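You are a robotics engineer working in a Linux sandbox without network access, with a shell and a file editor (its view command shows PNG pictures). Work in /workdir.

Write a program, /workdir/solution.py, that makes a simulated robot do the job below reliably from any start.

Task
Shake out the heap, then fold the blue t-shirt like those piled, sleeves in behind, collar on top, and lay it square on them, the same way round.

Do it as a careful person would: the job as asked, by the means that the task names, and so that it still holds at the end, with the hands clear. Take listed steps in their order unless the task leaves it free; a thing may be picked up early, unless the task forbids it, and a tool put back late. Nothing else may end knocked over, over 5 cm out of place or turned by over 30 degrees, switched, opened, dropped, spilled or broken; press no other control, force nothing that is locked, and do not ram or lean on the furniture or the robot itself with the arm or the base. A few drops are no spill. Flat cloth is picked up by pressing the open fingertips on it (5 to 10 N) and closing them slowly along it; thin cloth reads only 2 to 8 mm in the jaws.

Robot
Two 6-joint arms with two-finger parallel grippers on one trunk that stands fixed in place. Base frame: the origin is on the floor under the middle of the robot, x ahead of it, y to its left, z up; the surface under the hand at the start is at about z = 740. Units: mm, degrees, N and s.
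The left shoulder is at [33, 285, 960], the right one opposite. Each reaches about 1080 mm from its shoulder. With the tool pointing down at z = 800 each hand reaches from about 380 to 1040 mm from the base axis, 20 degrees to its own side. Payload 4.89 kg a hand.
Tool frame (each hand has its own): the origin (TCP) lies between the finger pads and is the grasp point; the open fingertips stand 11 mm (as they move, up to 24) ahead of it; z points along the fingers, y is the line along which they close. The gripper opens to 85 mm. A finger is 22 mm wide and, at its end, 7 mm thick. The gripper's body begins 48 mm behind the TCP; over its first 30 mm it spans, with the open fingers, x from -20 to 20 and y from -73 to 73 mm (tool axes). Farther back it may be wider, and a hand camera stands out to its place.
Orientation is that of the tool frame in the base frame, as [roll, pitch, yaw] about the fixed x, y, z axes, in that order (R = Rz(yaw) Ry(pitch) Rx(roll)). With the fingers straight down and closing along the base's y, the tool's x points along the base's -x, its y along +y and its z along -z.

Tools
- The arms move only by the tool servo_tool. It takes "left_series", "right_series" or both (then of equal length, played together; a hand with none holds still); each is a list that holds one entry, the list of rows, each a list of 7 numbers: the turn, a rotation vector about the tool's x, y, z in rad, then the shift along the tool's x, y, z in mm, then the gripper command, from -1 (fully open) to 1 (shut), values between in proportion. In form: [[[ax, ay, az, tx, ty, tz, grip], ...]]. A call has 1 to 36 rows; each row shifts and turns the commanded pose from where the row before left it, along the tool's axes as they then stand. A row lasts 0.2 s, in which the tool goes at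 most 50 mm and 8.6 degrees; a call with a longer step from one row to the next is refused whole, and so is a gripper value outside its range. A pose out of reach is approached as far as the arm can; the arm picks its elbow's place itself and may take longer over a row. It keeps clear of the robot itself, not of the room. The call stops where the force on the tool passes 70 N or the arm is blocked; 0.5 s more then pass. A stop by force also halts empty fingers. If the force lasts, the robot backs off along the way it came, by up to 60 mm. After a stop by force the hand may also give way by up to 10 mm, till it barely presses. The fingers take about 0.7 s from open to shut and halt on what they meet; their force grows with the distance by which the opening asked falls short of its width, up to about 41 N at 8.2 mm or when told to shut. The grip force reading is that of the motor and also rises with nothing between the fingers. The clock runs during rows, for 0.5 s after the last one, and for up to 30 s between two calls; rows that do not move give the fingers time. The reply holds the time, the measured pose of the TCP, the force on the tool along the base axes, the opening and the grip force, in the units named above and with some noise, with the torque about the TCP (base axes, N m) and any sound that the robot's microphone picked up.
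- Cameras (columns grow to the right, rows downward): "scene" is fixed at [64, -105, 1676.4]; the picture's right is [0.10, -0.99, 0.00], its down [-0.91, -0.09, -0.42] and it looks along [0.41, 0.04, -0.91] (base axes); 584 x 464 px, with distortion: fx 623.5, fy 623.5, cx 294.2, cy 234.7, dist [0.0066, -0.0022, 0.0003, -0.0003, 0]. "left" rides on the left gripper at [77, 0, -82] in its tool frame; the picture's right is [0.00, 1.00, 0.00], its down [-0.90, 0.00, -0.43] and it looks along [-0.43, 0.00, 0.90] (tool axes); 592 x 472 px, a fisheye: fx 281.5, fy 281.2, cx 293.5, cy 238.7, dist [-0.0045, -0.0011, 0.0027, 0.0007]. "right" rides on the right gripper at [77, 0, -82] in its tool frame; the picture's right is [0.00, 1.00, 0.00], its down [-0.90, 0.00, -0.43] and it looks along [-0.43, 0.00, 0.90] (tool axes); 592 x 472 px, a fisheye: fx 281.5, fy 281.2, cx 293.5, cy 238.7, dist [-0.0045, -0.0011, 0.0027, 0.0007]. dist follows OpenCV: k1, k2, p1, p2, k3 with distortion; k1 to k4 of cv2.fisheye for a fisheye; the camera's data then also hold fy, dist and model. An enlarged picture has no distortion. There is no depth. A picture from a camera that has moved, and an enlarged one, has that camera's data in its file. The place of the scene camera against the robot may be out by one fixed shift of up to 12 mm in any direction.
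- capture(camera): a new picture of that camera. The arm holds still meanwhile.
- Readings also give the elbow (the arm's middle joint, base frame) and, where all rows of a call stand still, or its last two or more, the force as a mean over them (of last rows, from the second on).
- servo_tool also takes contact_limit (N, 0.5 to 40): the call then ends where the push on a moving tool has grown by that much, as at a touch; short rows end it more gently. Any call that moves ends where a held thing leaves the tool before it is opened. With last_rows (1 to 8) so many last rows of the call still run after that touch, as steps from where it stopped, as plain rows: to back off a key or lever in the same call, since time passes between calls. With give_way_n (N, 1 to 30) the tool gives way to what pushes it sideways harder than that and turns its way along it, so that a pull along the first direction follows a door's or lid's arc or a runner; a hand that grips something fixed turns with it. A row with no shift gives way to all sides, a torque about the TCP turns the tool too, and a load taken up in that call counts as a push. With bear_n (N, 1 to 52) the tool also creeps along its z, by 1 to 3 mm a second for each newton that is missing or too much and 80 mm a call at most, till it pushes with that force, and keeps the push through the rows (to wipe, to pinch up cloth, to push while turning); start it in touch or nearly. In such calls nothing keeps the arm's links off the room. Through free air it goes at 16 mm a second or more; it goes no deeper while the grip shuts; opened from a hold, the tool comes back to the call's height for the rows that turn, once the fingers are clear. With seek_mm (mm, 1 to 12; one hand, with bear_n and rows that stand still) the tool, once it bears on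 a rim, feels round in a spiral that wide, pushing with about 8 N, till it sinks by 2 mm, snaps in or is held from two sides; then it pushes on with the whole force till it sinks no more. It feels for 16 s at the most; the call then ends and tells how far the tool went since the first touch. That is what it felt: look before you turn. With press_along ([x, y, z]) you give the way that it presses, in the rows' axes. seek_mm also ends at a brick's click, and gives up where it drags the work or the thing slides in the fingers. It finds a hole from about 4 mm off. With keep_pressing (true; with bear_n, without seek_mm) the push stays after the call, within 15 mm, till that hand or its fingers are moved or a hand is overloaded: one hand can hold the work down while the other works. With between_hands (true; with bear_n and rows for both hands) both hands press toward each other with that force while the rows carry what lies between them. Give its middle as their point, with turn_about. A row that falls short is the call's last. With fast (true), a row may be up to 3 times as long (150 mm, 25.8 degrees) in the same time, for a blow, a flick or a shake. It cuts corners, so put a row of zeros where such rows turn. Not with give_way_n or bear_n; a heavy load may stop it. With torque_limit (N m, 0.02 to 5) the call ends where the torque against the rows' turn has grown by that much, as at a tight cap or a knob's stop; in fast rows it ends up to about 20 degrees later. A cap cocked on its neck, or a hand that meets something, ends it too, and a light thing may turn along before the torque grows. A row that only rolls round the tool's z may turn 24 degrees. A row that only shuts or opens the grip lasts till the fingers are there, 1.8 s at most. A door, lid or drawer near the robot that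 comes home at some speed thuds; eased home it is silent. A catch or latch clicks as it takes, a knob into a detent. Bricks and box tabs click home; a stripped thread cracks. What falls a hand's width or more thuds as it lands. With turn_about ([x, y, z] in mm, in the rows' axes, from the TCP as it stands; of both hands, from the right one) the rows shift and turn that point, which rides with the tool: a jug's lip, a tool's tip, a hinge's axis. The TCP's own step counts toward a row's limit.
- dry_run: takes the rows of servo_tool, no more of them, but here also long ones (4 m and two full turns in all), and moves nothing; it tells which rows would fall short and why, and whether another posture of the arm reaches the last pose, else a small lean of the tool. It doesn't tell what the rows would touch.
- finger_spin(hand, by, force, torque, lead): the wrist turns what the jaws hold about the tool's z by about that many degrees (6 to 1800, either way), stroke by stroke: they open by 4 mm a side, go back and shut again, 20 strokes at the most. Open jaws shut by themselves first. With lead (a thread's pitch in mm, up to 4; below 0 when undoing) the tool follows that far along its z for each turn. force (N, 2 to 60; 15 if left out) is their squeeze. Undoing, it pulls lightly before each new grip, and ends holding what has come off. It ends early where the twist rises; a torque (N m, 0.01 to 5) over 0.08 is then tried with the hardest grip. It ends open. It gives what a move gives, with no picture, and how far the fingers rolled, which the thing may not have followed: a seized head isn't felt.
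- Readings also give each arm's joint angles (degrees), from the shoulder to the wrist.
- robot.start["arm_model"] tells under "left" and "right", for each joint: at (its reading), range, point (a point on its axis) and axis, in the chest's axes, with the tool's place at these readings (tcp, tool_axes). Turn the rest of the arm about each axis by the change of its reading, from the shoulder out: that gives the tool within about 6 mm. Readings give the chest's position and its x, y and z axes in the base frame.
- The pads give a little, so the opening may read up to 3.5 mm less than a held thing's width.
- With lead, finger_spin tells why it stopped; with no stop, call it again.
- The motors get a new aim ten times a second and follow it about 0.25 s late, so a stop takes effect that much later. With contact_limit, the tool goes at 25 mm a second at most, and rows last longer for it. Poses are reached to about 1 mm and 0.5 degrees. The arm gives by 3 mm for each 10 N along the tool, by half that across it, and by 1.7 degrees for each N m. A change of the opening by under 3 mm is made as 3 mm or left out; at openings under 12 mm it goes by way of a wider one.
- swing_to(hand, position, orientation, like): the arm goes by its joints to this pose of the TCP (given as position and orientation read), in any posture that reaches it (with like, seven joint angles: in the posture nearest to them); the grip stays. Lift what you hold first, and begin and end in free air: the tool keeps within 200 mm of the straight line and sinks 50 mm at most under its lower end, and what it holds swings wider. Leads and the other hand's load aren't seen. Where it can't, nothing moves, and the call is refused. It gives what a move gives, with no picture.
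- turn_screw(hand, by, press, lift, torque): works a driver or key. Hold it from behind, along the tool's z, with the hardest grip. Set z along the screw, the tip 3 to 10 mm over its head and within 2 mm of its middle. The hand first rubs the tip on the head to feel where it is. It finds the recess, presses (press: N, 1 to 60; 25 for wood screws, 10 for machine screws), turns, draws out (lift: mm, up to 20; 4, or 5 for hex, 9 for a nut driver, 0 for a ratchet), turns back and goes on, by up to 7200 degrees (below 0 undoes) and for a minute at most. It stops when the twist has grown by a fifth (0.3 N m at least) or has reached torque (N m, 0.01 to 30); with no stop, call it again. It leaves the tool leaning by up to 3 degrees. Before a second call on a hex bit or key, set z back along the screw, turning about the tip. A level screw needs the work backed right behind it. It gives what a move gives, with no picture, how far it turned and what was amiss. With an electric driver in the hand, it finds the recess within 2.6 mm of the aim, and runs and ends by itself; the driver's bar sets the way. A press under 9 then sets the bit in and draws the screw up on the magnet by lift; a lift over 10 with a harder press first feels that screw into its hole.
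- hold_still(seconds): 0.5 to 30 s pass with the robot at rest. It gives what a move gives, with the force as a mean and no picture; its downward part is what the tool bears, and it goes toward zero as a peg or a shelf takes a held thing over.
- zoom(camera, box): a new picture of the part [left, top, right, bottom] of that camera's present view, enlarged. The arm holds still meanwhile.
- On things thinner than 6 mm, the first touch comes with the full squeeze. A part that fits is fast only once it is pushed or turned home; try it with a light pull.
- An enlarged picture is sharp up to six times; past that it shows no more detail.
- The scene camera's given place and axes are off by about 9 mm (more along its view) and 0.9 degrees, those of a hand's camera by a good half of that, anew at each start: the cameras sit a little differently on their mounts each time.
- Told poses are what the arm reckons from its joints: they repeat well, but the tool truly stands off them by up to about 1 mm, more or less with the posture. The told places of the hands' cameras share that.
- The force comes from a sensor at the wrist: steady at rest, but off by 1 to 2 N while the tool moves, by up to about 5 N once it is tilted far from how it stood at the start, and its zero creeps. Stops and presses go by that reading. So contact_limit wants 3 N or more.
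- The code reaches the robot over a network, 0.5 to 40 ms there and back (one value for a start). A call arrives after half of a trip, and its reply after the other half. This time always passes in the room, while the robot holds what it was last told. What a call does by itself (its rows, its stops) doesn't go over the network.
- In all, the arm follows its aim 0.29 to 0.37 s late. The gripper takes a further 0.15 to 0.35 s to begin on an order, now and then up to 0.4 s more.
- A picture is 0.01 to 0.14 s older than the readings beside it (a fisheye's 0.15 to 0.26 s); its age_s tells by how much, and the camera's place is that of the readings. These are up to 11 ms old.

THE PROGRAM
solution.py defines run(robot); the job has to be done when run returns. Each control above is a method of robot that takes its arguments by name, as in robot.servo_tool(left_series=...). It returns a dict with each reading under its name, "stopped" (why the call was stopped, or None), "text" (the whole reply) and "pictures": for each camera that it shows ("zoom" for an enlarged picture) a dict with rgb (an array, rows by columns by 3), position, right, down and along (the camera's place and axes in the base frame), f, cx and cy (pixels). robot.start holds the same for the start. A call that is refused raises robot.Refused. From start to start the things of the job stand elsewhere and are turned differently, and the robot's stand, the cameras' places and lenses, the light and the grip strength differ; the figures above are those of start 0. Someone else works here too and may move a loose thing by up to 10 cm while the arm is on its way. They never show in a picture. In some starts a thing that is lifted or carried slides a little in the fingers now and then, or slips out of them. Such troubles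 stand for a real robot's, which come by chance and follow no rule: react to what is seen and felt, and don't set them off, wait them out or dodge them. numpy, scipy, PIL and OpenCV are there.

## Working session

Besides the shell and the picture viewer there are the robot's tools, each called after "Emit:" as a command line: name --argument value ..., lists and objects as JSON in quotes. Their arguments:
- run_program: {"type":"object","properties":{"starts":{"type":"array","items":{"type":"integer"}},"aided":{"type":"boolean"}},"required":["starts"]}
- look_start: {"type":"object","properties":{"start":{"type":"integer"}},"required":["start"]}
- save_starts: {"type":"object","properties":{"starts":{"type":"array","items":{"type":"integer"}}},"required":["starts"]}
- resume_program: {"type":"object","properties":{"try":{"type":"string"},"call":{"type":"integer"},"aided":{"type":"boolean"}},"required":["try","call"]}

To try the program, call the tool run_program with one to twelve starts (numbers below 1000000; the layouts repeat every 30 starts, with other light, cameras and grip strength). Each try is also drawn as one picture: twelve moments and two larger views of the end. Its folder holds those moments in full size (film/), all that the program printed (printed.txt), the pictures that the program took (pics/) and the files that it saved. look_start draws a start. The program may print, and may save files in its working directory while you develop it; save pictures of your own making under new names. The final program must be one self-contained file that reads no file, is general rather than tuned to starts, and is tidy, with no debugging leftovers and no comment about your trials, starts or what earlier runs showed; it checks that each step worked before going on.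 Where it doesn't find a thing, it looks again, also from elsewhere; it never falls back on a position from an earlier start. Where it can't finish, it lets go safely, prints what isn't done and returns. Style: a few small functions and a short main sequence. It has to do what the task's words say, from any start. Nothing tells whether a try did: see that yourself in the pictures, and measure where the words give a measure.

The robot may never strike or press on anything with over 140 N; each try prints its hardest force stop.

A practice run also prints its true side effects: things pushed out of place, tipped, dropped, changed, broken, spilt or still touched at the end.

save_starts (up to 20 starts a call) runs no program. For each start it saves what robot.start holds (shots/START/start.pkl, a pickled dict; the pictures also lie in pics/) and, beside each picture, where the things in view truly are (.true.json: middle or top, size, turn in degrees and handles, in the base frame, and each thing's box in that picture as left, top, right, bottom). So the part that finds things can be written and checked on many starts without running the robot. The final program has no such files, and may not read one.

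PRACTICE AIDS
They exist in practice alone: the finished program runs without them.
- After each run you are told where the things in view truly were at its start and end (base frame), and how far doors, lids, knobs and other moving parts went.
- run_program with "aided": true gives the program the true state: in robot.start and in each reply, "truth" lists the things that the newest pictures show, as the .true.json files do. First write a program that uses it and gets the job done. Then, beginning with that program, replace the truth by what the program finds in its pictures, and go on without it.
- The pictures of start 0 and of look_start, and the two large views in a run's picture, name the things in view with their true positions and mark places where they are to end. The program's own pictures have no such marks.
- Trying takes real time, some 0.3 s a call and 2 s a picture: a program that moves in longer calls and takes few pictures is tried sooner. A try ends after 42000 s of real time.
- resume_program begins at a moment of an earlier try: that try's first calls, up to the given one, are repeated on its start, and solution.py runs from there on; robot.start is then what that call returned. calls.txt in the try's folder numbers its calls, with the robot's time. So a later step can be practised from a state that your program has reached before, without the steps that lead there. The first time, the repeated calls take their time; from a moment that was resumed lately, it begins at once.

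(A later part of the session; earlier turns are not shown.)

```bash
cd /workdir; for s in 49 56 42 31 33 34; do echo "##### $s"; grep -e '^crease' -e '^strip' -e '^neat' -e '^collar' runs/021_start$s/log.txt; sed -n '/^pile /,$p' runs/021_start$s/log.txt | grep -v -e '^press' -e '^stretch' -e 'cap left' -e 'cap scene' -e '^flank' | cut -c1-210 | sed "s/=== look \[.*'\([a-z ]*\)'\]/=== \1/; s/array//g" | sed '/=== astray/,/TROUBLE\|finished/{/TROUBLE/!d}' | head -32; done
```

```text
##### 49
crease [139.7 147.9] 3.3
strip [453.1 536.8] 90.78 len 678.99 w [271.4 279.6] bulge 3.4 skew 1.19 letters 0
neat True
collar due [456.1 320. ] held 640.49 hang 277.49
collar seen [455.6 356.9]
strip [459.5 351.7] 90.27 len 351.57 w [280.7 295. ] bulge 4.41 skew 1.03 letters 0
neat True
pile [ 651.4 -353.1] -9.79 353.97 278.77 pins {'left': ([579. , 316.7]), 'right': ([340.3, 315.6])} hem 23.14 bite 45.0
#95 rows 4 t=182.2 (+1.9) real 6 |l [ 619  357 1012] F[-0.4 -1.  -0.3] w84.7 
#96 rows 13 t=185.5 (+3.3) real 37 |l [580 317 784] F[-0.3  0.2  1. ] w44.8 |r [342 315 781] F[-0.5 -0.1  0.9] w45.1 
#97 rows 3 t=186.8 (+1.3) real 70 |l [580 316 769] F[-0.9 -1.6  8.8] w45.5 |r [341 316 770] F[ 0.5 -1.7  8.7] w45.5 
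#98 rows 9 t=190.0 (+3.2) real 204 |l [580 296 772] F[ 0.2  4.8 16.9] w6.7 |r [340 296 772] F[-0.2  4.8 16.4] w6.7 
snap pinched
#100 cap right [[533, 318, 757], [365, 295, 744], [524, 224, 750], [392, 232, 749]] [465.0, 334.0, 759.0] 0.26
#101 rows 17 t=194.1 (+4.1) real 226 |l [ 494 -202 1140] F[-0.1 -0.3 -0.8] w4.8 |r [ 456 -441 1144] F[-0.2  0.2 -0.7] w4.8 
snap over pile
#103 rows 14 t=197.6 (+3.5) real 202 |l [ 779 -246  827] F[ 0.5 -0.1 -1.6] w4.4 |r [ 744 -492  828] F[-1.9  0.5  0.7] w5.2 
snap landed
#106 cap right [[762, -278, 827], [724, -470, 822], [540, -119, 769], [419, -175, 801]] [477.0, -37.0, 742.0] 0.33
sweep 57.0 [ 766.1 -372.6]
#107 rows 1 t=199.1 (+1.5) real 74 |l [ 779 -246  827] F[ 0.4 -0.1 -1.7] w29.6 |r [ 744 -493  828] F[-0.5 -0.1  0.1] w30.0 
snap opened
#109 cap right [[737, -269, 820], [720, -466, 825], [540, -119, 769], [418, -175, 799]] [477.0, -37.0, 742.0] 0.34
#110 rows 5 t=201.8 (+2.7) real 91 |l [ 813 -249  899] F[ 1.5  0.4 -1.8] w29.6 |r [ 783 -501  903] F[-0.2  0.1 -0.1] w30.0 
snap risen
#113 cap right [[801, -302, 813], [728, -469, 824], [540, -119, 768], [418, -175, 798]] [477.0, -37.0, 742.0] 0.35
#114 rows 22 t=207.9 (+6.1) real 16 |l [ 619  360 1102] F[ 0.5 -0.6  0.2] w85.1 |r [ 650 -431 1124] F[-0.5 -0.4  0.1] w84.7 
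snap end
#116 cap right [[801, -302, 813], [728, -469, 824], [540, -119, 768], [418, -175, 798]] [477.0, -37.0, 742.0] 0.35
topped over 7424.0 print 777 0 [-6.1 -0.3] 0
#117 rows 10 t=210.7 (+2.8) real 8 |r [ 651 -276 1124] F[-0.6 -0.1 -0.1] w84.7 
snap turned
#118 cap right [[801, -302, 813], [728, -469, 824], [540, -119, 768], [418, -175, 798]] [477.0, -37.0, 742.0] 0.35
#119 rows 4 t=213.1 (+2.4) real 6 |r [ 741 -553  936] F[-0.6  0.1  0. ] w84.7 
snap turned
#120 cap right [[801, -302, 813], [728, -469, 824], [540, -119, 768], [418, -175, 798]] [477.0, -37.0, 742.0] 0.35
#121 rows 7 t=216.1 (+3.0) real 11 |l [ 620  360 1104] F[ 0.5 -0.2 -0.3] w85.1 |r [ 618  -17 1102] F[-0.5  0.1  0.2] w84.7 
#123 cap right [[801, -302, 813], [728, -469, 824], [540, -119, 768], [418, -175, 798]] [477.0, -37.0, 742.0] 0.35
TROUBLE stopped in row 4 (left hand): the held thing left the tool; the commanded pose is now the measured one
##### 56
crease [137.8 136.3] 6.24
strip [449.8 403.7] 90.23 len 678.38 w [265.9 286.1] bulge 8.09 skew 3.8 letters 0
neat True
collar due [450.2 320. ] held 638.88 hang 275.88
collar seen [450.1 340.3]
strip [451.9 365.6] 93.32 len 350.75 w [285.2 291.2] bulge 5.74 skew 2.38 letters 0
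neat True
pile [ 429.  -517.9] -3.6 353.56 278.15 pins {'left': ([575.3, 337.2]), 'right': ([332.6, 323.1])} hem 21.5 bite 45.0
#94 rows 4 t=181.2 (+2.0) real 5 |l [ 614  376 1010] F[0.1 0.9 0.5] w85.3 
#95 rows 14 t=184.6 (+3.4) real 27 |l [576 337 784] F[0.1 0.7 0.8] w45.2 |r [335 323 785] F[ 0.  -0.8  0.1] w45.2 
#96 rows 3 t=186.5 (+1.9) real 99 |l [576 337 769] F[-1.4 -0.1  8.7] w45.9 |r [333 324 769] F[ 1.4 -1.2  9.5] w45.9 
#97 rows 9 t=188.9 (+2.4) real 151 |l [578 315 770] F[ 0.5  4.2 13.8] w2.0 |r [333 303 772] F[-0.6  3.5 13.3] w6.5 
snap pinched
#99 cap right [[547, 319, 747], [364, 301, 744], [520, 231, 752], [393, 217, 749]] [449.0, 348.0, 747.0] 0.27
#100 rows 18 t=193.3 (+4.4) real 188 |l [ 273 -374 1132] F[-1.6 -0.2  0.4] w2.0 |r [ 266 -631 1133] F[ 2.4  0.8 -1.3] w5.1 
snap over pile
#102 rows 14 t=196.8 (+3.5) real 177 |l [ 546 -396  828] F[ 0.8 -0.2 -0.7] w2.0 |r [ 534 -648  829] F[-1.9 -0.6  1.5] w5.4 
snap landed
#105 cap right [[547, -433, 812], [513, -626, 802], [336, -628, 849], [177, -610, 608]] [404.0, -701.0, 776.0] 0.31
sweep 57.0 [ 542.1 -525. ]
#106 rows 1 t=198.4 (+1.6) real 62 |l [ 546 -396  828] F[ 1.1 -0.7 -0.9] w29.9 |r [ 534 -648  828] F[ 0.2 -0.5  0.3] w30.3 
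snap opened
#108 cap right [[546, -431, 802], [511, -627, 806], [333, -628, 850], [184, -609, 606]] [400.0, -698.0, 775.0] 0.31
#109 rows 5 t=200.4 (+2.0) real 63 |l [ 582 -396  902] F[ 1.8 -0.6 -1.8] w29.9 |r [ 572 -652  904] F[ 0.7 -0.6 -0.6] w30.3 
snap risen
#112 cap right [[546, -431, 802], [512, -629, 807], [337, -627, 849], [183, -609, 606]] [398.0, -698.0, 772.0] 0.31
#113 rows 22 t=205.6 (+5.2) real 21 |l [ 573  250 1105] F[0.3 0.3 0.5] w85.3 |r [ 430 -595 1125] F[ 0.3 -0.3 -0.5] w85.3 
snap end
#115 cap right [[546, -431, 802], [512, -629, 807], [337, -627, 849], [183, -609, 606]] [398.0, -698.0, 772.0] 0.31
topped over 11360.0 print 772 0 [-5.5  0.1] 0
#116 rows 10 t=208.4 (+2.8) real 9 |r [ 428 -440 1124] F[ 0.  -1.  -0.3] w85.3 
snap turned
#117 cap right [[546, -431, 802], [512, -629, 807], [337, -627, 849], [183, -609, 606]] [398.0, -698.0, 772.0] 0.31
#118 rows 4 t=209.9 (+1.5) real 5 |r [ 518 -717  933] F[0.2 0.  0.3] w85.3 
snap turned
#119 cap right [[546, -431, 802], [512, -629, 807], [337, -627, 849], [183, -609, 606]] [398.0, -698.0, 772.0] 0.31
#120 rows 7 t=212.0 (+2.1) real 6 |l [ 573  249 1105] F[0.1 0.1 0.3] w85.3 |r [ 571 -196 1100] F[ 0.1 -0.8 -0.2] w85.3 
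#122 cap right [[546, -431, 802], [512, -629, 807], [337, -627, 849], [183, -609, 606]] [398.0, -698.0, 772.0] 0.31
##### 42
crease [135.2 142. ] 6.08
strip [531.9 617.5] 89.62 len 678.05 w [264.4 271.9] bulge 5.26 skew 1.55 letters 0
neat True
collar due [529.9 320. ] held 639.05 hang 276.05
collar seen [529.9 323.5]
strip [531.3 326.3] 90.18 len 350.27 w [270.9 289.8] bulge 2.84 skew 0.71 letters 0
neat True
pile [ 716.  -312.3] -5.95 358.04 281.45 pins {'left': ([645.8, 291.1]), 'right': ([417. , 290.4])} hem 20.53 bite 45.0
#89 rows 4 t=173.6 (+2.5) real 5 |l [ 684  329 1015] F[-0.1  0.2 -0.3] w85.2 
#90 rows 12 t=177.5 (+3.9) real 60 |l [647 294 784] F[ 0.  -0.4 -0.2] w45.2 |r [414 290 784] F[0.  0.7 0. ] w45.2 
#91 rows 3 t=178.7 (+1.2) real 66 |l [647 291 769] F[ 0.5 -0.7  7.3] w46.0 |r [417 290 769] F[-0.7 -0.2  5.7] w45.6 
#92 rows 9 t=181.1 (+2.4) real 168 |l [648 270 771] F[-1.2  2.6 14.6] w4.4 |r [417 270 772] F[-0.1  4.8 12.9] w7.6 
snap pinched
#94 cap right [[574, 292, 745], [485, 282, 744], [613, 193, 749], [457, 187, 753]] [531.0, 309.0, 742.0] 0.26
#95 rows 16 t=185.0 (+3.9) real 305 |l [ 547 -176 1138] F[ 0.1 -0.6 -0.5] w4.0 |r [ 529 -410 1140] F[-0.2  1.6 -1.5] w4.8 
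snap over pile
#97 rows 14 t=188.4 (+3.4) real 259 |l [ 832 -202  828] F[-0.7 -0.9  0.3] w4.0 |r [ 818 -438  829] F[-1.4  1.6  1.3] w4.8 
snap landed
#100 cap right [[780, -227, 801], [799, -410, 827], [609, -436, 824], [712, -364, 818]] [697.0, -476.0, 774.0] 0.27
sweep 55.15 [ 829.5 -323.6]
#101 rows 1 t=189.9 (+1.5) real 79 |l [ 832 -202  827] F[ 0.6 -1.4  0.3] w30.0 |r [ 818 -438  829] F[-0.3  0.3 -0.5] w30.0 
snap opened
#103 cap right [[778, -227, 802], [827, -380, 821], [605, -436, 823], [709, -364, 821]] [691.0, -468.0, 771.0] 0.29
#104 rows 5 t=191.9 (+2.0) real 76 |l [ 864 -204  899] F[ 0.7 -0.7  0.1] w30.0 |r [ 855 -444  904] F[ 0.4  0.7 -0.6] w30.0 
snap risen
#107 cap right [[848, -284, 800], [831, -373, 820], [605, -436, 823], [709, -364, 821]] [690.0, -464.0, 769.0] 0.3
#108 rows 22 t=197.8 (+5.9) real 37 |l [ 691  456 1104] F[-0.4 -0.3  0.5] w85.2 |r [ 716 -391 1124] F[-0.4  0.9 -0.7] w85.2 
snap end
#110 cap right [[848, -284, 800], [831, -373, 820], [605, -436, 823], [709, -364, 821]] [690.0, -464.0, 768.0] 0.3
topped over 4548.0 print 795 1 [-6.6  0.2] [-137.9   50.3]
#111 rows 10 t=200.5 (+2.7) real 11 |r [ 716 -235 1123] F[ 0.3  0.9 -0.3] w85.2 
snap turned
#112 cap right [[848, -284, 800], [831, -373, 820], [605, -436, 823], [709, -364, 821]] [690.0, -464.0, 768.0] 0.3
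#113 rows 4 t=202.8 (+2.3) real 8 |r [ 804 -512  935] F[-0.1  1.3 -1. ] w85.2 
snap turned
#114 cap right [[848, -284, 800], [831, -373, 820], [605, -436, 823], [709, -364, 821]] [690.0, -464.0, 768.0] 0.3
#115 rows 7 t=205.7 (+2.9) real 10 |l [ 694  454 1104] F[-0.3  0.  -0.6] w85.2 |r [ 697   14 1105] F[-0.7  0.8 -0.3] w85.2 
#117 cap right [[848, -284, 800], [831, -373, 820], [605, -436, 823], [709, -364, 821]] [690.0, -464.0, 768.0] 0.3
##### 31
crease [133.7 143.9] 3.88
strip [609.6 570.7] 89.07 len 680.17 w [270.6 276.1] bulge 3.09 skew 2.01 letters 0
neat True
collar due [605.5 320. ] held 642.17 hang 279.17
collar seen [605.7 335. ]
strip [605.8 335.2] 90.86 len 348.86 w [273.4 283.8] bulge 3.64 skew 0.34 letters 0
neat True
pile [ 789.4 -360.4] 16.79 357.98 282.37 pins {'left': ([722. , 301.4]), 'right': ([490.6, 297.9])} hem 17.72 bite 45.0
#92 rows 4 t=178.8 (+2.7) real 7 |l [ 763  340 1014] F[-0.2  0.1  0.3] w84.7 
#93 rows 13 t=183.1 (+4.3) real 69 |l [722 302 784] F[-0.1 -0.5  0.4] w44.8 |r [489 298 785] F[-0.1 -0.2  0.8] w45.2 
#94 rows 3 t=184.3 (+1.2) real 52 |l [723 301 769] F[-0.5 -0.5  7.6] w45.2 |r [490 298 769] F[-1.4  0.4  6.4] w45.6 
#95 rows 9 t=187.1 (+2.8) real 160 |l [724 280 771] F[-0.2  3.5 12.6] w4.2 |r [491 277 771] F[-0.8  3.  12.8] w4.2 
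snap pinched
#97 cap right [[661, 296, 747], [577, 301, 749], [674, 204, 746], [545, 204, 756]] [606.0, 321.0, 742.0] 0.27
#98 rows 18 t=191.5 (+4.4) real 213 |l [ 577 -294 1132] F[ 0.8 -0.3  1.5] w4.2 |r [ 653 -526 1137] F[-0.4  0.2 -0.2] w4.2 
snap over pile
#100 rows 14 t=195.2 (+3.7) real 202 |l [ 850 -208  824] F[ 0.2 -0.8  2.3] w4.2 |r [ 931 -441  829] F[-1.4  0.1  0.5] w4.2 
snap landed
#103 cap right [[826, -230, 801], [870, -448, 819], [612, -158, 746], [512, -240, 758]] [481.0, -111.0, 742.0] 0.38
sweep 30.0 [ 897.1 -327.9]
#104 rows 1 t=196.8 (+1.6) real 85 |l [ 850 -208  824] F[ 0.6 -0.8  2.2] w29.6 |r [ 931 -441  829] F[-0.4 -0.1  0.6] w30.0 
snap opened
#106 cap right [[823, -237, 798], [869, -442, 826], [612, -158, 746], [512, -240, 758]] [481.0, -111.0, 742.0] 0.39
#107 rows 4 t=199.3 (+2.5) real 93 |l [ 869 -201  898] F[ 0.9 -0.5  2.3] w30.0 |r [ 949 -436  904] F[0.2 0.2 0.3] w30.0 
snap risen
#110 cap right [[836, -222, 806], [879, -441, 826], [612, -158, 746], [512, -240, 758]] [481.0, -111.0, 742.0] 0.41
#111 rows 24 t=205.1 (+5.8) real 21 |l [ 755  411 1105] F[-0.2 -0.4  0.2] w85.1 |r [ 790 -438 1122] F[ 0.6 -0.6 -0.2] w85.1 
snap end
#113 cap right [[836, -222, 806], [879, -441, 826], [612, -158, 746], [512, -240, 758]] [481.0, -111.0, 742.0] 0.41
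topped over 21468.0 print 804 3 [-6.   0.2] [-115.6  127.2]
#114 rows 10 t=208.8 (+3.7) real 12 |r [ 789 -283 1124] F[-0.1 -0.3  0.4] w85.1 
snap turned
#115 cap right [[836, -222, 806], [879, -441, 826], [612, -158, 746], [512, -240, 758]] [481.0, -111.0, 742.0] 0.41
#116 rows 4 t=211.3 (+2.5) real 8 |r [ 881 -559  935] F[-0.4 -0.6  0.2] w85.1 
snap turned
#117 cap right [[836, -222, 806], [879, -441, 826], [612, -158, 746], [512, -240, 758]] [481.0, -111.0, 742.0] 0.41
#118 rows 7 t=213.6 (+2.3) real 9 |l [ 757  413 1104] F[-0.4 -0.4  0.7] w85.1 |r [ 730   -2 1103] F[-0.4 -0.3  0.1] w85.1 
#120 cap right [[836, -222, 806], [879, -441, 826], [612, -158, 746], [512, -240, 758]] [481.0, -111.0, 742.0] 0.41
TROUBLE the pinch took no cloth
##### 33
crease [141.9 133.2] 4.12
strip [458.6 581.9] 89.88 len 683.05 w [271.8 276.6] bulge 4.0 skew 4.02 letters 0
neat True
collar due [458.1 320. ] held 644.55 hang 281.55
collar seen [458.1 340.2]
strip [455.2 348.6] 90.66 len 361.46 w [274.5 285.8] bulge 1.89 skew 1.88 letters 0
neat True
pile [ 618.3 -336.3] -13.74 346.21 272.16 pins {'left': ([571.9, 308. ]), 'right': ([339.4, 305.3])} hem 42.93 bite 57.93
#92 rows 4 t=176.4 (+1.7) real 5 |l [ 612  348 1013] F[-0.2 -0.5  1.3] w85.0 
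#93 rows 12 t=179.5 (+3.1) real 29 |l [573 309 784] F[0.6 0.  0.8] w58.1 |r [338 304 783] F[0.1 0.5 0.9] w58.1 
#94 rows 3 t=180.8 (+1.3) real 64 |l [573 308 766] F[ 0.3 -0.9  8.1] w58.9 |r [339 306 767] F[-1.2 -0.5  7.8] w58.9 
#95 rows 11 t=183.7 (+2.9) real 168 |l [574 280 770] F[-0.3  4.3 15.5] w4.7 |r [340 279 771] F[ 0.8  4.6 13.3] w7.0 
snap pinched
#97 cap right [[553, 297, 744], [409, 294, 754], [532, 211, 749], [391, 209, 750]] [460.0, 325.0, 747.0] 0.27
#98 rows 16 t=187.6 (+3.9) real 210 |l [ 468 -175 1138] F[ 0.2  0.  -0.3] w3.9 |r [ 414 -408 1140] F[ 0.6  0.  -0.6] w6.2 
snap over pile
#100 rows 14 t=191.1 (+3.5) real 192 |l [ 743 -243  828] F[-0.5  0.7  0.8] w3.9 |r [ 695 -477  828] F[-1.1  1.7  1.4] w6.6 
snap landed
#103 cap right [[702, -205, 776], [669, -427, 822], [515, -454, 826], [597, -399, 828]] [571.0, -492.0, 767.0] 0.27
sweep 69.93 [ 722.5 -361.4]
#104 rows 1 t=192.7 (+1.6) real 97 |l [ 744 -243  828] F[-0.1  0.4  1.2] w30.0 |r [ 695 -477  827] F[0.3 0.8 0.7] w29.6 
snap opened
#106 cap right [[697, -201, 774], [668, -433, 820], [512, -454, 826], [594, -398, 827]] [568.0, -486.0, 764.0] 0.28
#107 rows 5 t=195.3 (+2.6) real 132 |l [ 786 -249  900] F[0.3 0.  1.2] w30.0 |r [ 741 -488  905] F[ 0.4  0.4 -0.1] w29.6 
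snap risen
#110 cap right [[701, -201, 774], [700, -436, 825], [512, -454, 826], [595, -398, 827]] [568.0, -485.0, 764.0] 0.29
#111 rows 22 t=201.4 (+6.1) real 18 |l [ 599  358 1106] F[-0.3 -0.6  0.5] w85.0 |r [ 618 -414 1123] F[ 0.6  0.4 -0.5] w85.0 
snap end
#113 cap right [[701, -201, 774], [700, -436, 825], [512, -454, 826], [595, -398, 827]] [568.0, -485.0, 764.0] 0.29
topped over 4716.0 print 745 0 [-6.   0.2] 0
#114 rows 10 t=204.2 (+2.8) real 9 |r [ 619 -259 1124] F[ 0.6  0.6 -1.1] w85.0 
snap turned
#115 cap right [[701, -201, 774], [700, -436, 825], [512, -454, 826], [595, -398, 827]] [568.0, -485.0, 764.0] 0.29
#116 rows 4 t=205.7 (+1.5) real 5 |r [ 708 -537  935] F[0.  0.5 0.6] w85.0 
snap turned
#117 cap right [[701, -201, 774], [700, -436, 825], [512, -454, 826], [595, -398, 827]] [568.0, -485.0, 764.0] 0.29
#118 rows 7 t=207.8 (+2.1) real 6 |l [ 599  358 1103] F[-0.2 -0.5  0.7] w85.0 |r [ 598    9 1100] F[0.2 1.2 0.3] w85.0 
#120 cap right [[701, -201, 774], [700, -436, 825], [512, -454, 826], [595, -398, 827]] [568.0, -485.0, 764.0] 0.29
TROUBLE the shirt is not in view
##### 34
crease [130.  128.2] 5.26
strip [644.  692.7] 91.05 len 684.2 w [269.9 275.9] bulge 7.04 skew 1.41 letters 0
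neat True
collar due [650.  364.7] held 647.36 hang 284.36
collar seen [649.8 375.8]
strip [644.5 380.3] 91.66 len 354.41 w [288.1 280.4] bulge 2.6 skew 1.16 letters 0
neat True
pile [ 749.5 -199.7] 8.96 351.73 276.55 pins {'left': ([768.5, 348.4]), 'right': ([522.6, 341.2])} hem 28.81 bite 45.0
#93 rows 4 t=184.4 (+2.6) real 7 |l [ 807  387 1015] F[-0.7  0.8 -0.4] w85.2 
#94 rows 11 t=188.1 (+3.7) real 61 |l [769 350 783] F[-0.5  0.4  0.4] w45.2 |r [522 341 783] F[-0.2 -0.2  0.3] w45.2 
#95 rows 3 t=189.4 (+1.3) real 63 |l [768 348 769] F[-1.2  0.2  7. ] w45.6 |r [522 340 768] F[-0.5  0.2  6.9] w45.6 
#96 rows 9 t=192.5 (+3.1) real 189 |l [770 327 771] F[-1.2  4.7 12.9] w4.4 |r [523 321 771] F[ 0.2  2.5 10.5] w6.0 
snap pinched
#98 cap right [[725, 330, 748], [604, 339, 745], [726, 248, 749], [590, 238, 750]] [624.0, 354.0, 756.0] 0.28
#99 rows 16 t=197.1 (+4.6) real 235 |l [ 548 -103 1142] F[-0.7  0.7 -0.5] w1.2 |r [ 589 -352 1144] F[-0.1  0.2 -0.9] w4.4 
snap over pile
#101 rows 14 t=200.6 (+3.5) real 184 |l [840 -55 828] F[-0.5 -0.3  0.6] w1.2 |r [ 885 -306  830] F[-1.8 -0.3  1.7] w4.8 
snap landed
#104 cap right [[759, -66, 794], [827, -286, 823], [673, -317, 842], [736, -287, 797]] [808.0, -342.0, 821.0] 0.27
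sweep 57.0 [ 864.3 -181.5]
#105 rows 1 t=202.1 (+1.5) real 86 |l [840 -55 828] F[-0.6 -0.1  0.7] w30.4 |r [ 884 -306  829] F[ 0.  -0.2  0.3] w29.6 
snap opened
#107 cap right [[758, -67, 794], [823, -283, 814], [666, -320, 841], [730, -288, 799]] [802.0, -346.0, 821.0] 0.28
#108 rows 5 t=204.1 (+2.0) real 87 |l [875 -49 904] F[-1.  -0.9  1. ] w30.4 |r [ 922 -299  904] F[-0.3  0.   0.5] w29.6 
snap risen
#111 cap right [[758, -67, 794], [821, -284, 812], [666, -320, 841], [731, -288, 799]] [802.0, -346.0, 821.0] 0.28
#112 rows 24 t=209.6 (+5.5) real 24 |l [ 779  528 1104] F[-1.1  0.1  0.3] w85.2 |r [ 750 -277 1123] F[0.2 0.4 0.3] w85.2 
snap end
#114 cap right [[758, -67, 794], [821, -284, 812], [666, -320, 841], [731, -288, 799]] [802.0, -346.0, 821.0] 0.28
topped over 10220.0 print 770 0 [-5.9  0.3] 0
#115 rows 10 t=212.4 (+2.8) real 8 |r [ 749 -122 1124] F[ 0.  -0.2 -0.3] w85.2 
snap turned
#116 cap right [[758, -67, 794], [821, -284, 812], [666, -320, 841], [731, -288, 799]] [802.0, -346.0, 821.0] 0.28
#117 rows 4 t=213.8 (+1.4) real 4 |r [ 839 -399  932] F[0.  0.  0.7] w85.2 
snap turned
#118 cap right [[758, -67, 794], [821, -284, 812], [666, -320, 841], [731, -288, 799]] [802.0, -346.0, 821.0] 0.28
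#119 rows 7 t=215.9 (+2.1) real 6 |l [ 780  528 1104] F[-0.9  0.5 -0.1] w85.2 |r [ 622  135 1101] F[-0.5  0.5  0.1] w85.2 
#121 cap right [[758, -67, 794], [821, -284, 812], [666, -320, 841], [731, -288, 799]] [802.0, -346.0, 821.0] 0.28
```

```bash
cd /workdir; ls; ls dev; ls runs | tail -30; wc -l dev/p*.py dev/e11.py dev/debug.py solution.py
```

```text
dev
out
pics
runs
shots
solution.py
start0
cache
debug.py
e1.py
e10.py
e11.py
e2.py
e3.py
e4.py
e5.py
e6.py
e7.py
e8.py
e9.py
fv.py
gap.py
gap2.py
geo.py
kin.py
lay.py
layouts.py
lib0.py
lib1.py
looks.py
m2.py
m3.py
m4.py
m5.py
m6.py
m7.py
m8.py
m9.py
mall.sh
mk.sh
mock.py
mont.py
mont2.py
old_p1c.py
old_p1d.py
old_p3c.py
old_p3d.py
old_p3e.py
old_p4.py
old_p4b.py
old_p4c.py
old_p4d.py
old_p4e.py
p1_arms.py
p2_see.py
p3_shirt.py
p4_do.py
show.py
st.py
t1.py
t2.py
t3.py
t4.py
t5.py
t6.py
t7.py
t8.py
t9.py
tv.py
v.py
016_start44
016_start45
016_start49
016_start52
016_start54
016_start56
017_start33
017_start39
017_start42
017_start49
017_start54
017_start56
018_start33
018_start34
018_start39
018_start42
018_start49
018_start56
019_start34
019_start49
019_start56
020_start31
020_start33
020_start42
021_start31
021_start33
021_start34
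021_start42
021_start49
021_start56
   196 dev/p1_arms.py
   201 dev/p2_see.py
   175 dev/p3_shirt.py
   361 dev/p4_do.py
   113 dev/e11.py
    34 dev/debug.py
  1080 solution.py
  2160 total
```

```bash
cd /workdir; cat dev/p1_arms.py
```

```text
"""Shake out the t-shirt, fold it like those on the pile and lay it on them."""
import cv2
import numpy as np
from scipy.spatial import cKDTree
from scipy.spatial.transform import Rotation

TABLE = 740.0
LEFT, RIGHT = HANDS = ("left", "right")
SIDE = {LEFT: 1, RIGHT: -1}
ARM_BASE = {LEFT: np.array([60.0, 420.0, 960.0]), RIGHT: np.array([60.0, -420.0, 960.0])}
TIP = 24.0          # shut fingertips ahead of the TCP
WRIST = 266.0       # wrist behind the shut fingertips
OPEN = 85.0
CAMERA = 77.0       # camera beside the TCP
GIVE = 0.3          # mm that the arm yields to each newton
BITE = 50.0         # opening with which flat cloth is pinched
TAUT = 1.5          # pull between the hands at which cloth is taut
DROP = 530.0        # height from which the shirt hangs clear of the table by one side
WIDTH, LENGTH = 276.0, 357.0    # the folded shirt
ROLL = 6.0          # cloth taken up by the turn of a fold


class Trouble(Exception):
    """A step did not work; the hands let go and the shirt is looked at anew."""


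def unit(degrees):
    a = np.radians(degrees)
    return np.array([np.cos(a), np.sin(a)])


def bearing(v):
    return np.degrees(np.arctan2(v[1], v[0]))


def across(v):
    """v turned a quarter to the left."""
    return np.stack([-v[..., 1], v[..., 0]], -1)


# ---------------------------------------------------------------- the arms
# A pose is [x, y, z of the shut fingertips, yaw, lean towards x, lean towards y].

def attitude(p):
    lean = Rotation.from_rotvec([p[5], -p[4], 0], degrees=True)
    return lean * Rotation.from_euler("ZY", [p[3], 180], degrees=True)


def heading(hand, xy):
    """Bearing of the plane in which the arm reaches for xy."""
    d = np.asarray(xy)[:2] - ARM_BASE[hand][:2]
    return bearing(d) + SIDE[hand] * np.degrees(np.arcsin(min(1, 134 / np.hypot(*d))))


def extension(hand, tip, leans):
    """Distance from shoulder to wrist for each lean of the fingers."""
    along = Rotation.from_rotvec(np.c_[leans[:, 1], -leans[:, 0], 0 * leans[:, 0]], degrees=True).apply([0, 0, -1])
    w = tip - WRIST * along - ARM_BASE[hand]
    r = np.maximum(np.hypot(w[:, 0], w[:, 1]), 135)
    plane = np.arctan2(w[:, 1], w[:, 0]) + SIDE[hand] * np.arcsin(134 / r)
    pitch = np.arctan2(along[:, 0] * np.cos(plane) + along[:, 1] * np.sin(plane), -along[:, 2])
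    return np.hypot(np.sqrt(r * r - 134 ** 2) - 100 * np.cos(pitch), w[:, 2] - 100 * np.sin(pitch))


def pose(hand, xy, z, yaw, level=False, lean=np.zeros(2)):
    """Fingers down, leaning no more than reach asks; `level` keeps both tips equally high."""
    tip = np.array([xy[0], xy[1], z], float)
    plane = heading(hand, tip)
    yaw = np.clip(yaw, plane - 168, plane + 168)
    more = np.arange(-34.0, 35) if level else np.arange(-30.0, 100)
    leans = lean + more[:, None] * unit(yaw if level else plane) - level * (lean @ unit(yaw + 90)) * unit(yaw + 90)
    reach = extension(hand, tip, leans)
    strain = np.maximum(reach - 785, 0) + np.maximum(270 - reach, 0)
    return np.r_[tip, yaw, leans[np.argmin(strain + 0.3 * np.abs(more))]]


def level_yaw(hand, xy, yaw):
    """The yaw nearest to this one at which the hand reaches xy with both fingertips on the table."""
    for share in np.linspace(0, 1, 7):
        nearer = yaw + share * ((heading(hand, xy) - yaw + 90) % 180 - 90)
        p = pose(hand, xy, TABLE + 30, nearer, level=True)
        if extension(hand, p[:3], p[None, 4:])[0] < 788:
            break
    return nearer


def radius(hand, xy):
    return np.linalg.norm(xy - ARM_BASE[hand][:2], axis=-1)


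def farthest(hand, y, radius):
    """The greatest x at this y within `radius` of the arm's base."""
    base = ARM_BASE[hand]
    return base[0] + np.sqrt(max(radius ** 2 - (y - base[1]) ** 2, 0))


class Arms:
    def __init__(self, robot):
        self.robot, self.reading = robot, robot.start
        self.opening = {h: OPEN if self.width(h) > 12 else 0.0 for h in HANDS}
        self.pose = {h: self.measured(h) for h in HANDS}
        self.corner = np.full(2, np.inf)
        self.mount = {h: np.zeros(3) for h in HANDS}

    def poses(self, places, level=False):
        """A pose for each hand's (xy, z, yaw). Wrists lean away from each other, the trunk and the walls."""
        apart, most = np.zeros(2), {h: 0.0 if radius(h, place[0]) > 900 else 32.0 for h, place in places.items()}
        x, y = places[LEFT][0] if LEFT in places else (0, 0)
        outward = np.clip((470 - x) / 4, 0, 50) * np.clip((-y - 60) / 160, 0, 1)
        for _ in range(4):
            result = {}
            for h, (xy, z, yaw) in places.items():
                lean = -SIDE[h] * unit(bearing(apart)) * min(np.linalg.norm(apart), most[h])
                lean += np.clip((xy - self.corner + [115, 90]) / [2, 4.5], 0, [30, 16]) - [outward, 0]
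                result[h] = pose(h, xy, z, yaw, level, lean)
            if len(result) == 2:
                gap = np.subtract(*(result[h][:2] - attitude(result[h]).apply([0, 0, WRIST])[:2] for h in HANDS))
                apart += unit(bearing(gap)) * max(245 + 35 * (0 in most.values()) - np.linalg.norm(gap), 0) / 9
        return result

    def width(self, hand):
        return self.reading[hand + "_grip_width"]

    def holds(self, hand, least=0.4):
        return self.opening[hand] == 0 and self.width(hand) > least

    def force(self, hand):
        return np.array(self.reading[hand + "_force"], float)

    def tool(self, hand):
        turn = Rotation.from_euler("xyz", self.reading[hand + "_orientation"], degrees=True)
        return np.array(self.reading[hand + "_position"], float), turn

    def measured(self, hand):
        tcp, turn = self.tool(hand)
        along = turn.apply([0, 0, 1])
        lean = unit(bearing(along)) * np.degrees(np.arccos(np.clip(-along[2], -1, 1)))
        upright = Rotation.from_rotvec([-lean[1], lean[0], 0], degrees=True) * turn
        plane = heading(hand, tcp)
        yaw = plane + (bearing(upright.apply([-1, 0, 0])) - plane + 180) % 360 - 180
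        return np.r_[tcp + TIP * along, yaw, lean]

    def rows(self, hand, track):
        at, turn = self.tool(hand)
        last, rows = self.pose[hand], []
        for p, opening in track:
            step = np.zeros(6)
            if not np.array_equal(p, last):
                aim = attitude(p)
                tcp = p[:3] - aim.apply([0, 0, TIP])
                step = np.r_[(turn.inv() * aim).as_rotvec(), turn.inv().apply(tcp - at)]
                at, turn, last = tcp, aim, p
            rows.append([*step.tolist(), float(1 - 2 * opening / OPEN)])
        return rows

    def go(self, *legs, **options):
        """Each leg is a dict: a pose for left and right, `grip` ({hand: opening}), `step` (mm a row)."""
        now, opening = dict(self.pose), dict(self.opening)
        hands = [h for h in HANDS if any(h in leg or h in leg.get("grip", ()) for leg in legs)]
        tracks = {h: [] for h in hands}
        for leg in legs:
            opening.update(leg.get("grip", {}))
            gap = {h: leg.get(h, now[h]) - now[h] for h in hands}
            n = max(max(np.linalg.norm(g[:3]) / leg.get("step", 90), np.linalg.norm(g[3:]) / 18)
                    for g in gap.values())
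            n = max(1, int(np.ceil(n - 0.1)))
            for h in hands:
                tracks[h] += [(now[h] + gap[h] * (k / n), opening[h]) for k in range(1, n + 1)]
                now[h] = tracks[h][-1][0]
        for first in range(0, len(tracks[hands[0]]), 36):
            self.play({h: t[first:first + 36] for h, t in tracks.items()}, options or {"fast": True})

    def play(self, tracks, options):
        series = {h + "_series": [self.rows(h, t)] for h, t in tracks.items()}
        try:
            self.reading = self.robot.servo_tool(**series, **options)
        except self.robot.Refused as why:
            self.pose = {h: self.measured(h) for h in HANDS}
            raise Trouble(f"a move was refused: {why}")
        stopped = self.reading["stopped"]
        if any(np.linalg.norm((self.measured(h) - track[-1][0])[:3]) > 40 for h, track in tracks.items()):
            stopped = stopped or "an arm fell short of its aim"
        for h, track in tracks.items():
            self.pose[h], self.opening[h] = track[-1]
            if stopped or np.linalg.norm((self.measured(h) - self.pose[h])[:3]) > 4:
                self.pose[h] = self.measured(h)
            if stopped:
                self.opening[h] = min(self.width(h), OPEN) if self.width(h) > 12 else 0.0
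        if stopped:
            raise Trouble(stopped)

    def picture(self, camera):
        pic = self.robot.capture(camera=camera)["pictures"][camera]
        if camera == "scene": return pic  #DBG
        return dict(pic, position=pic["position"] + self.tool(camera)[1].apply(self.mount[camera]))
```

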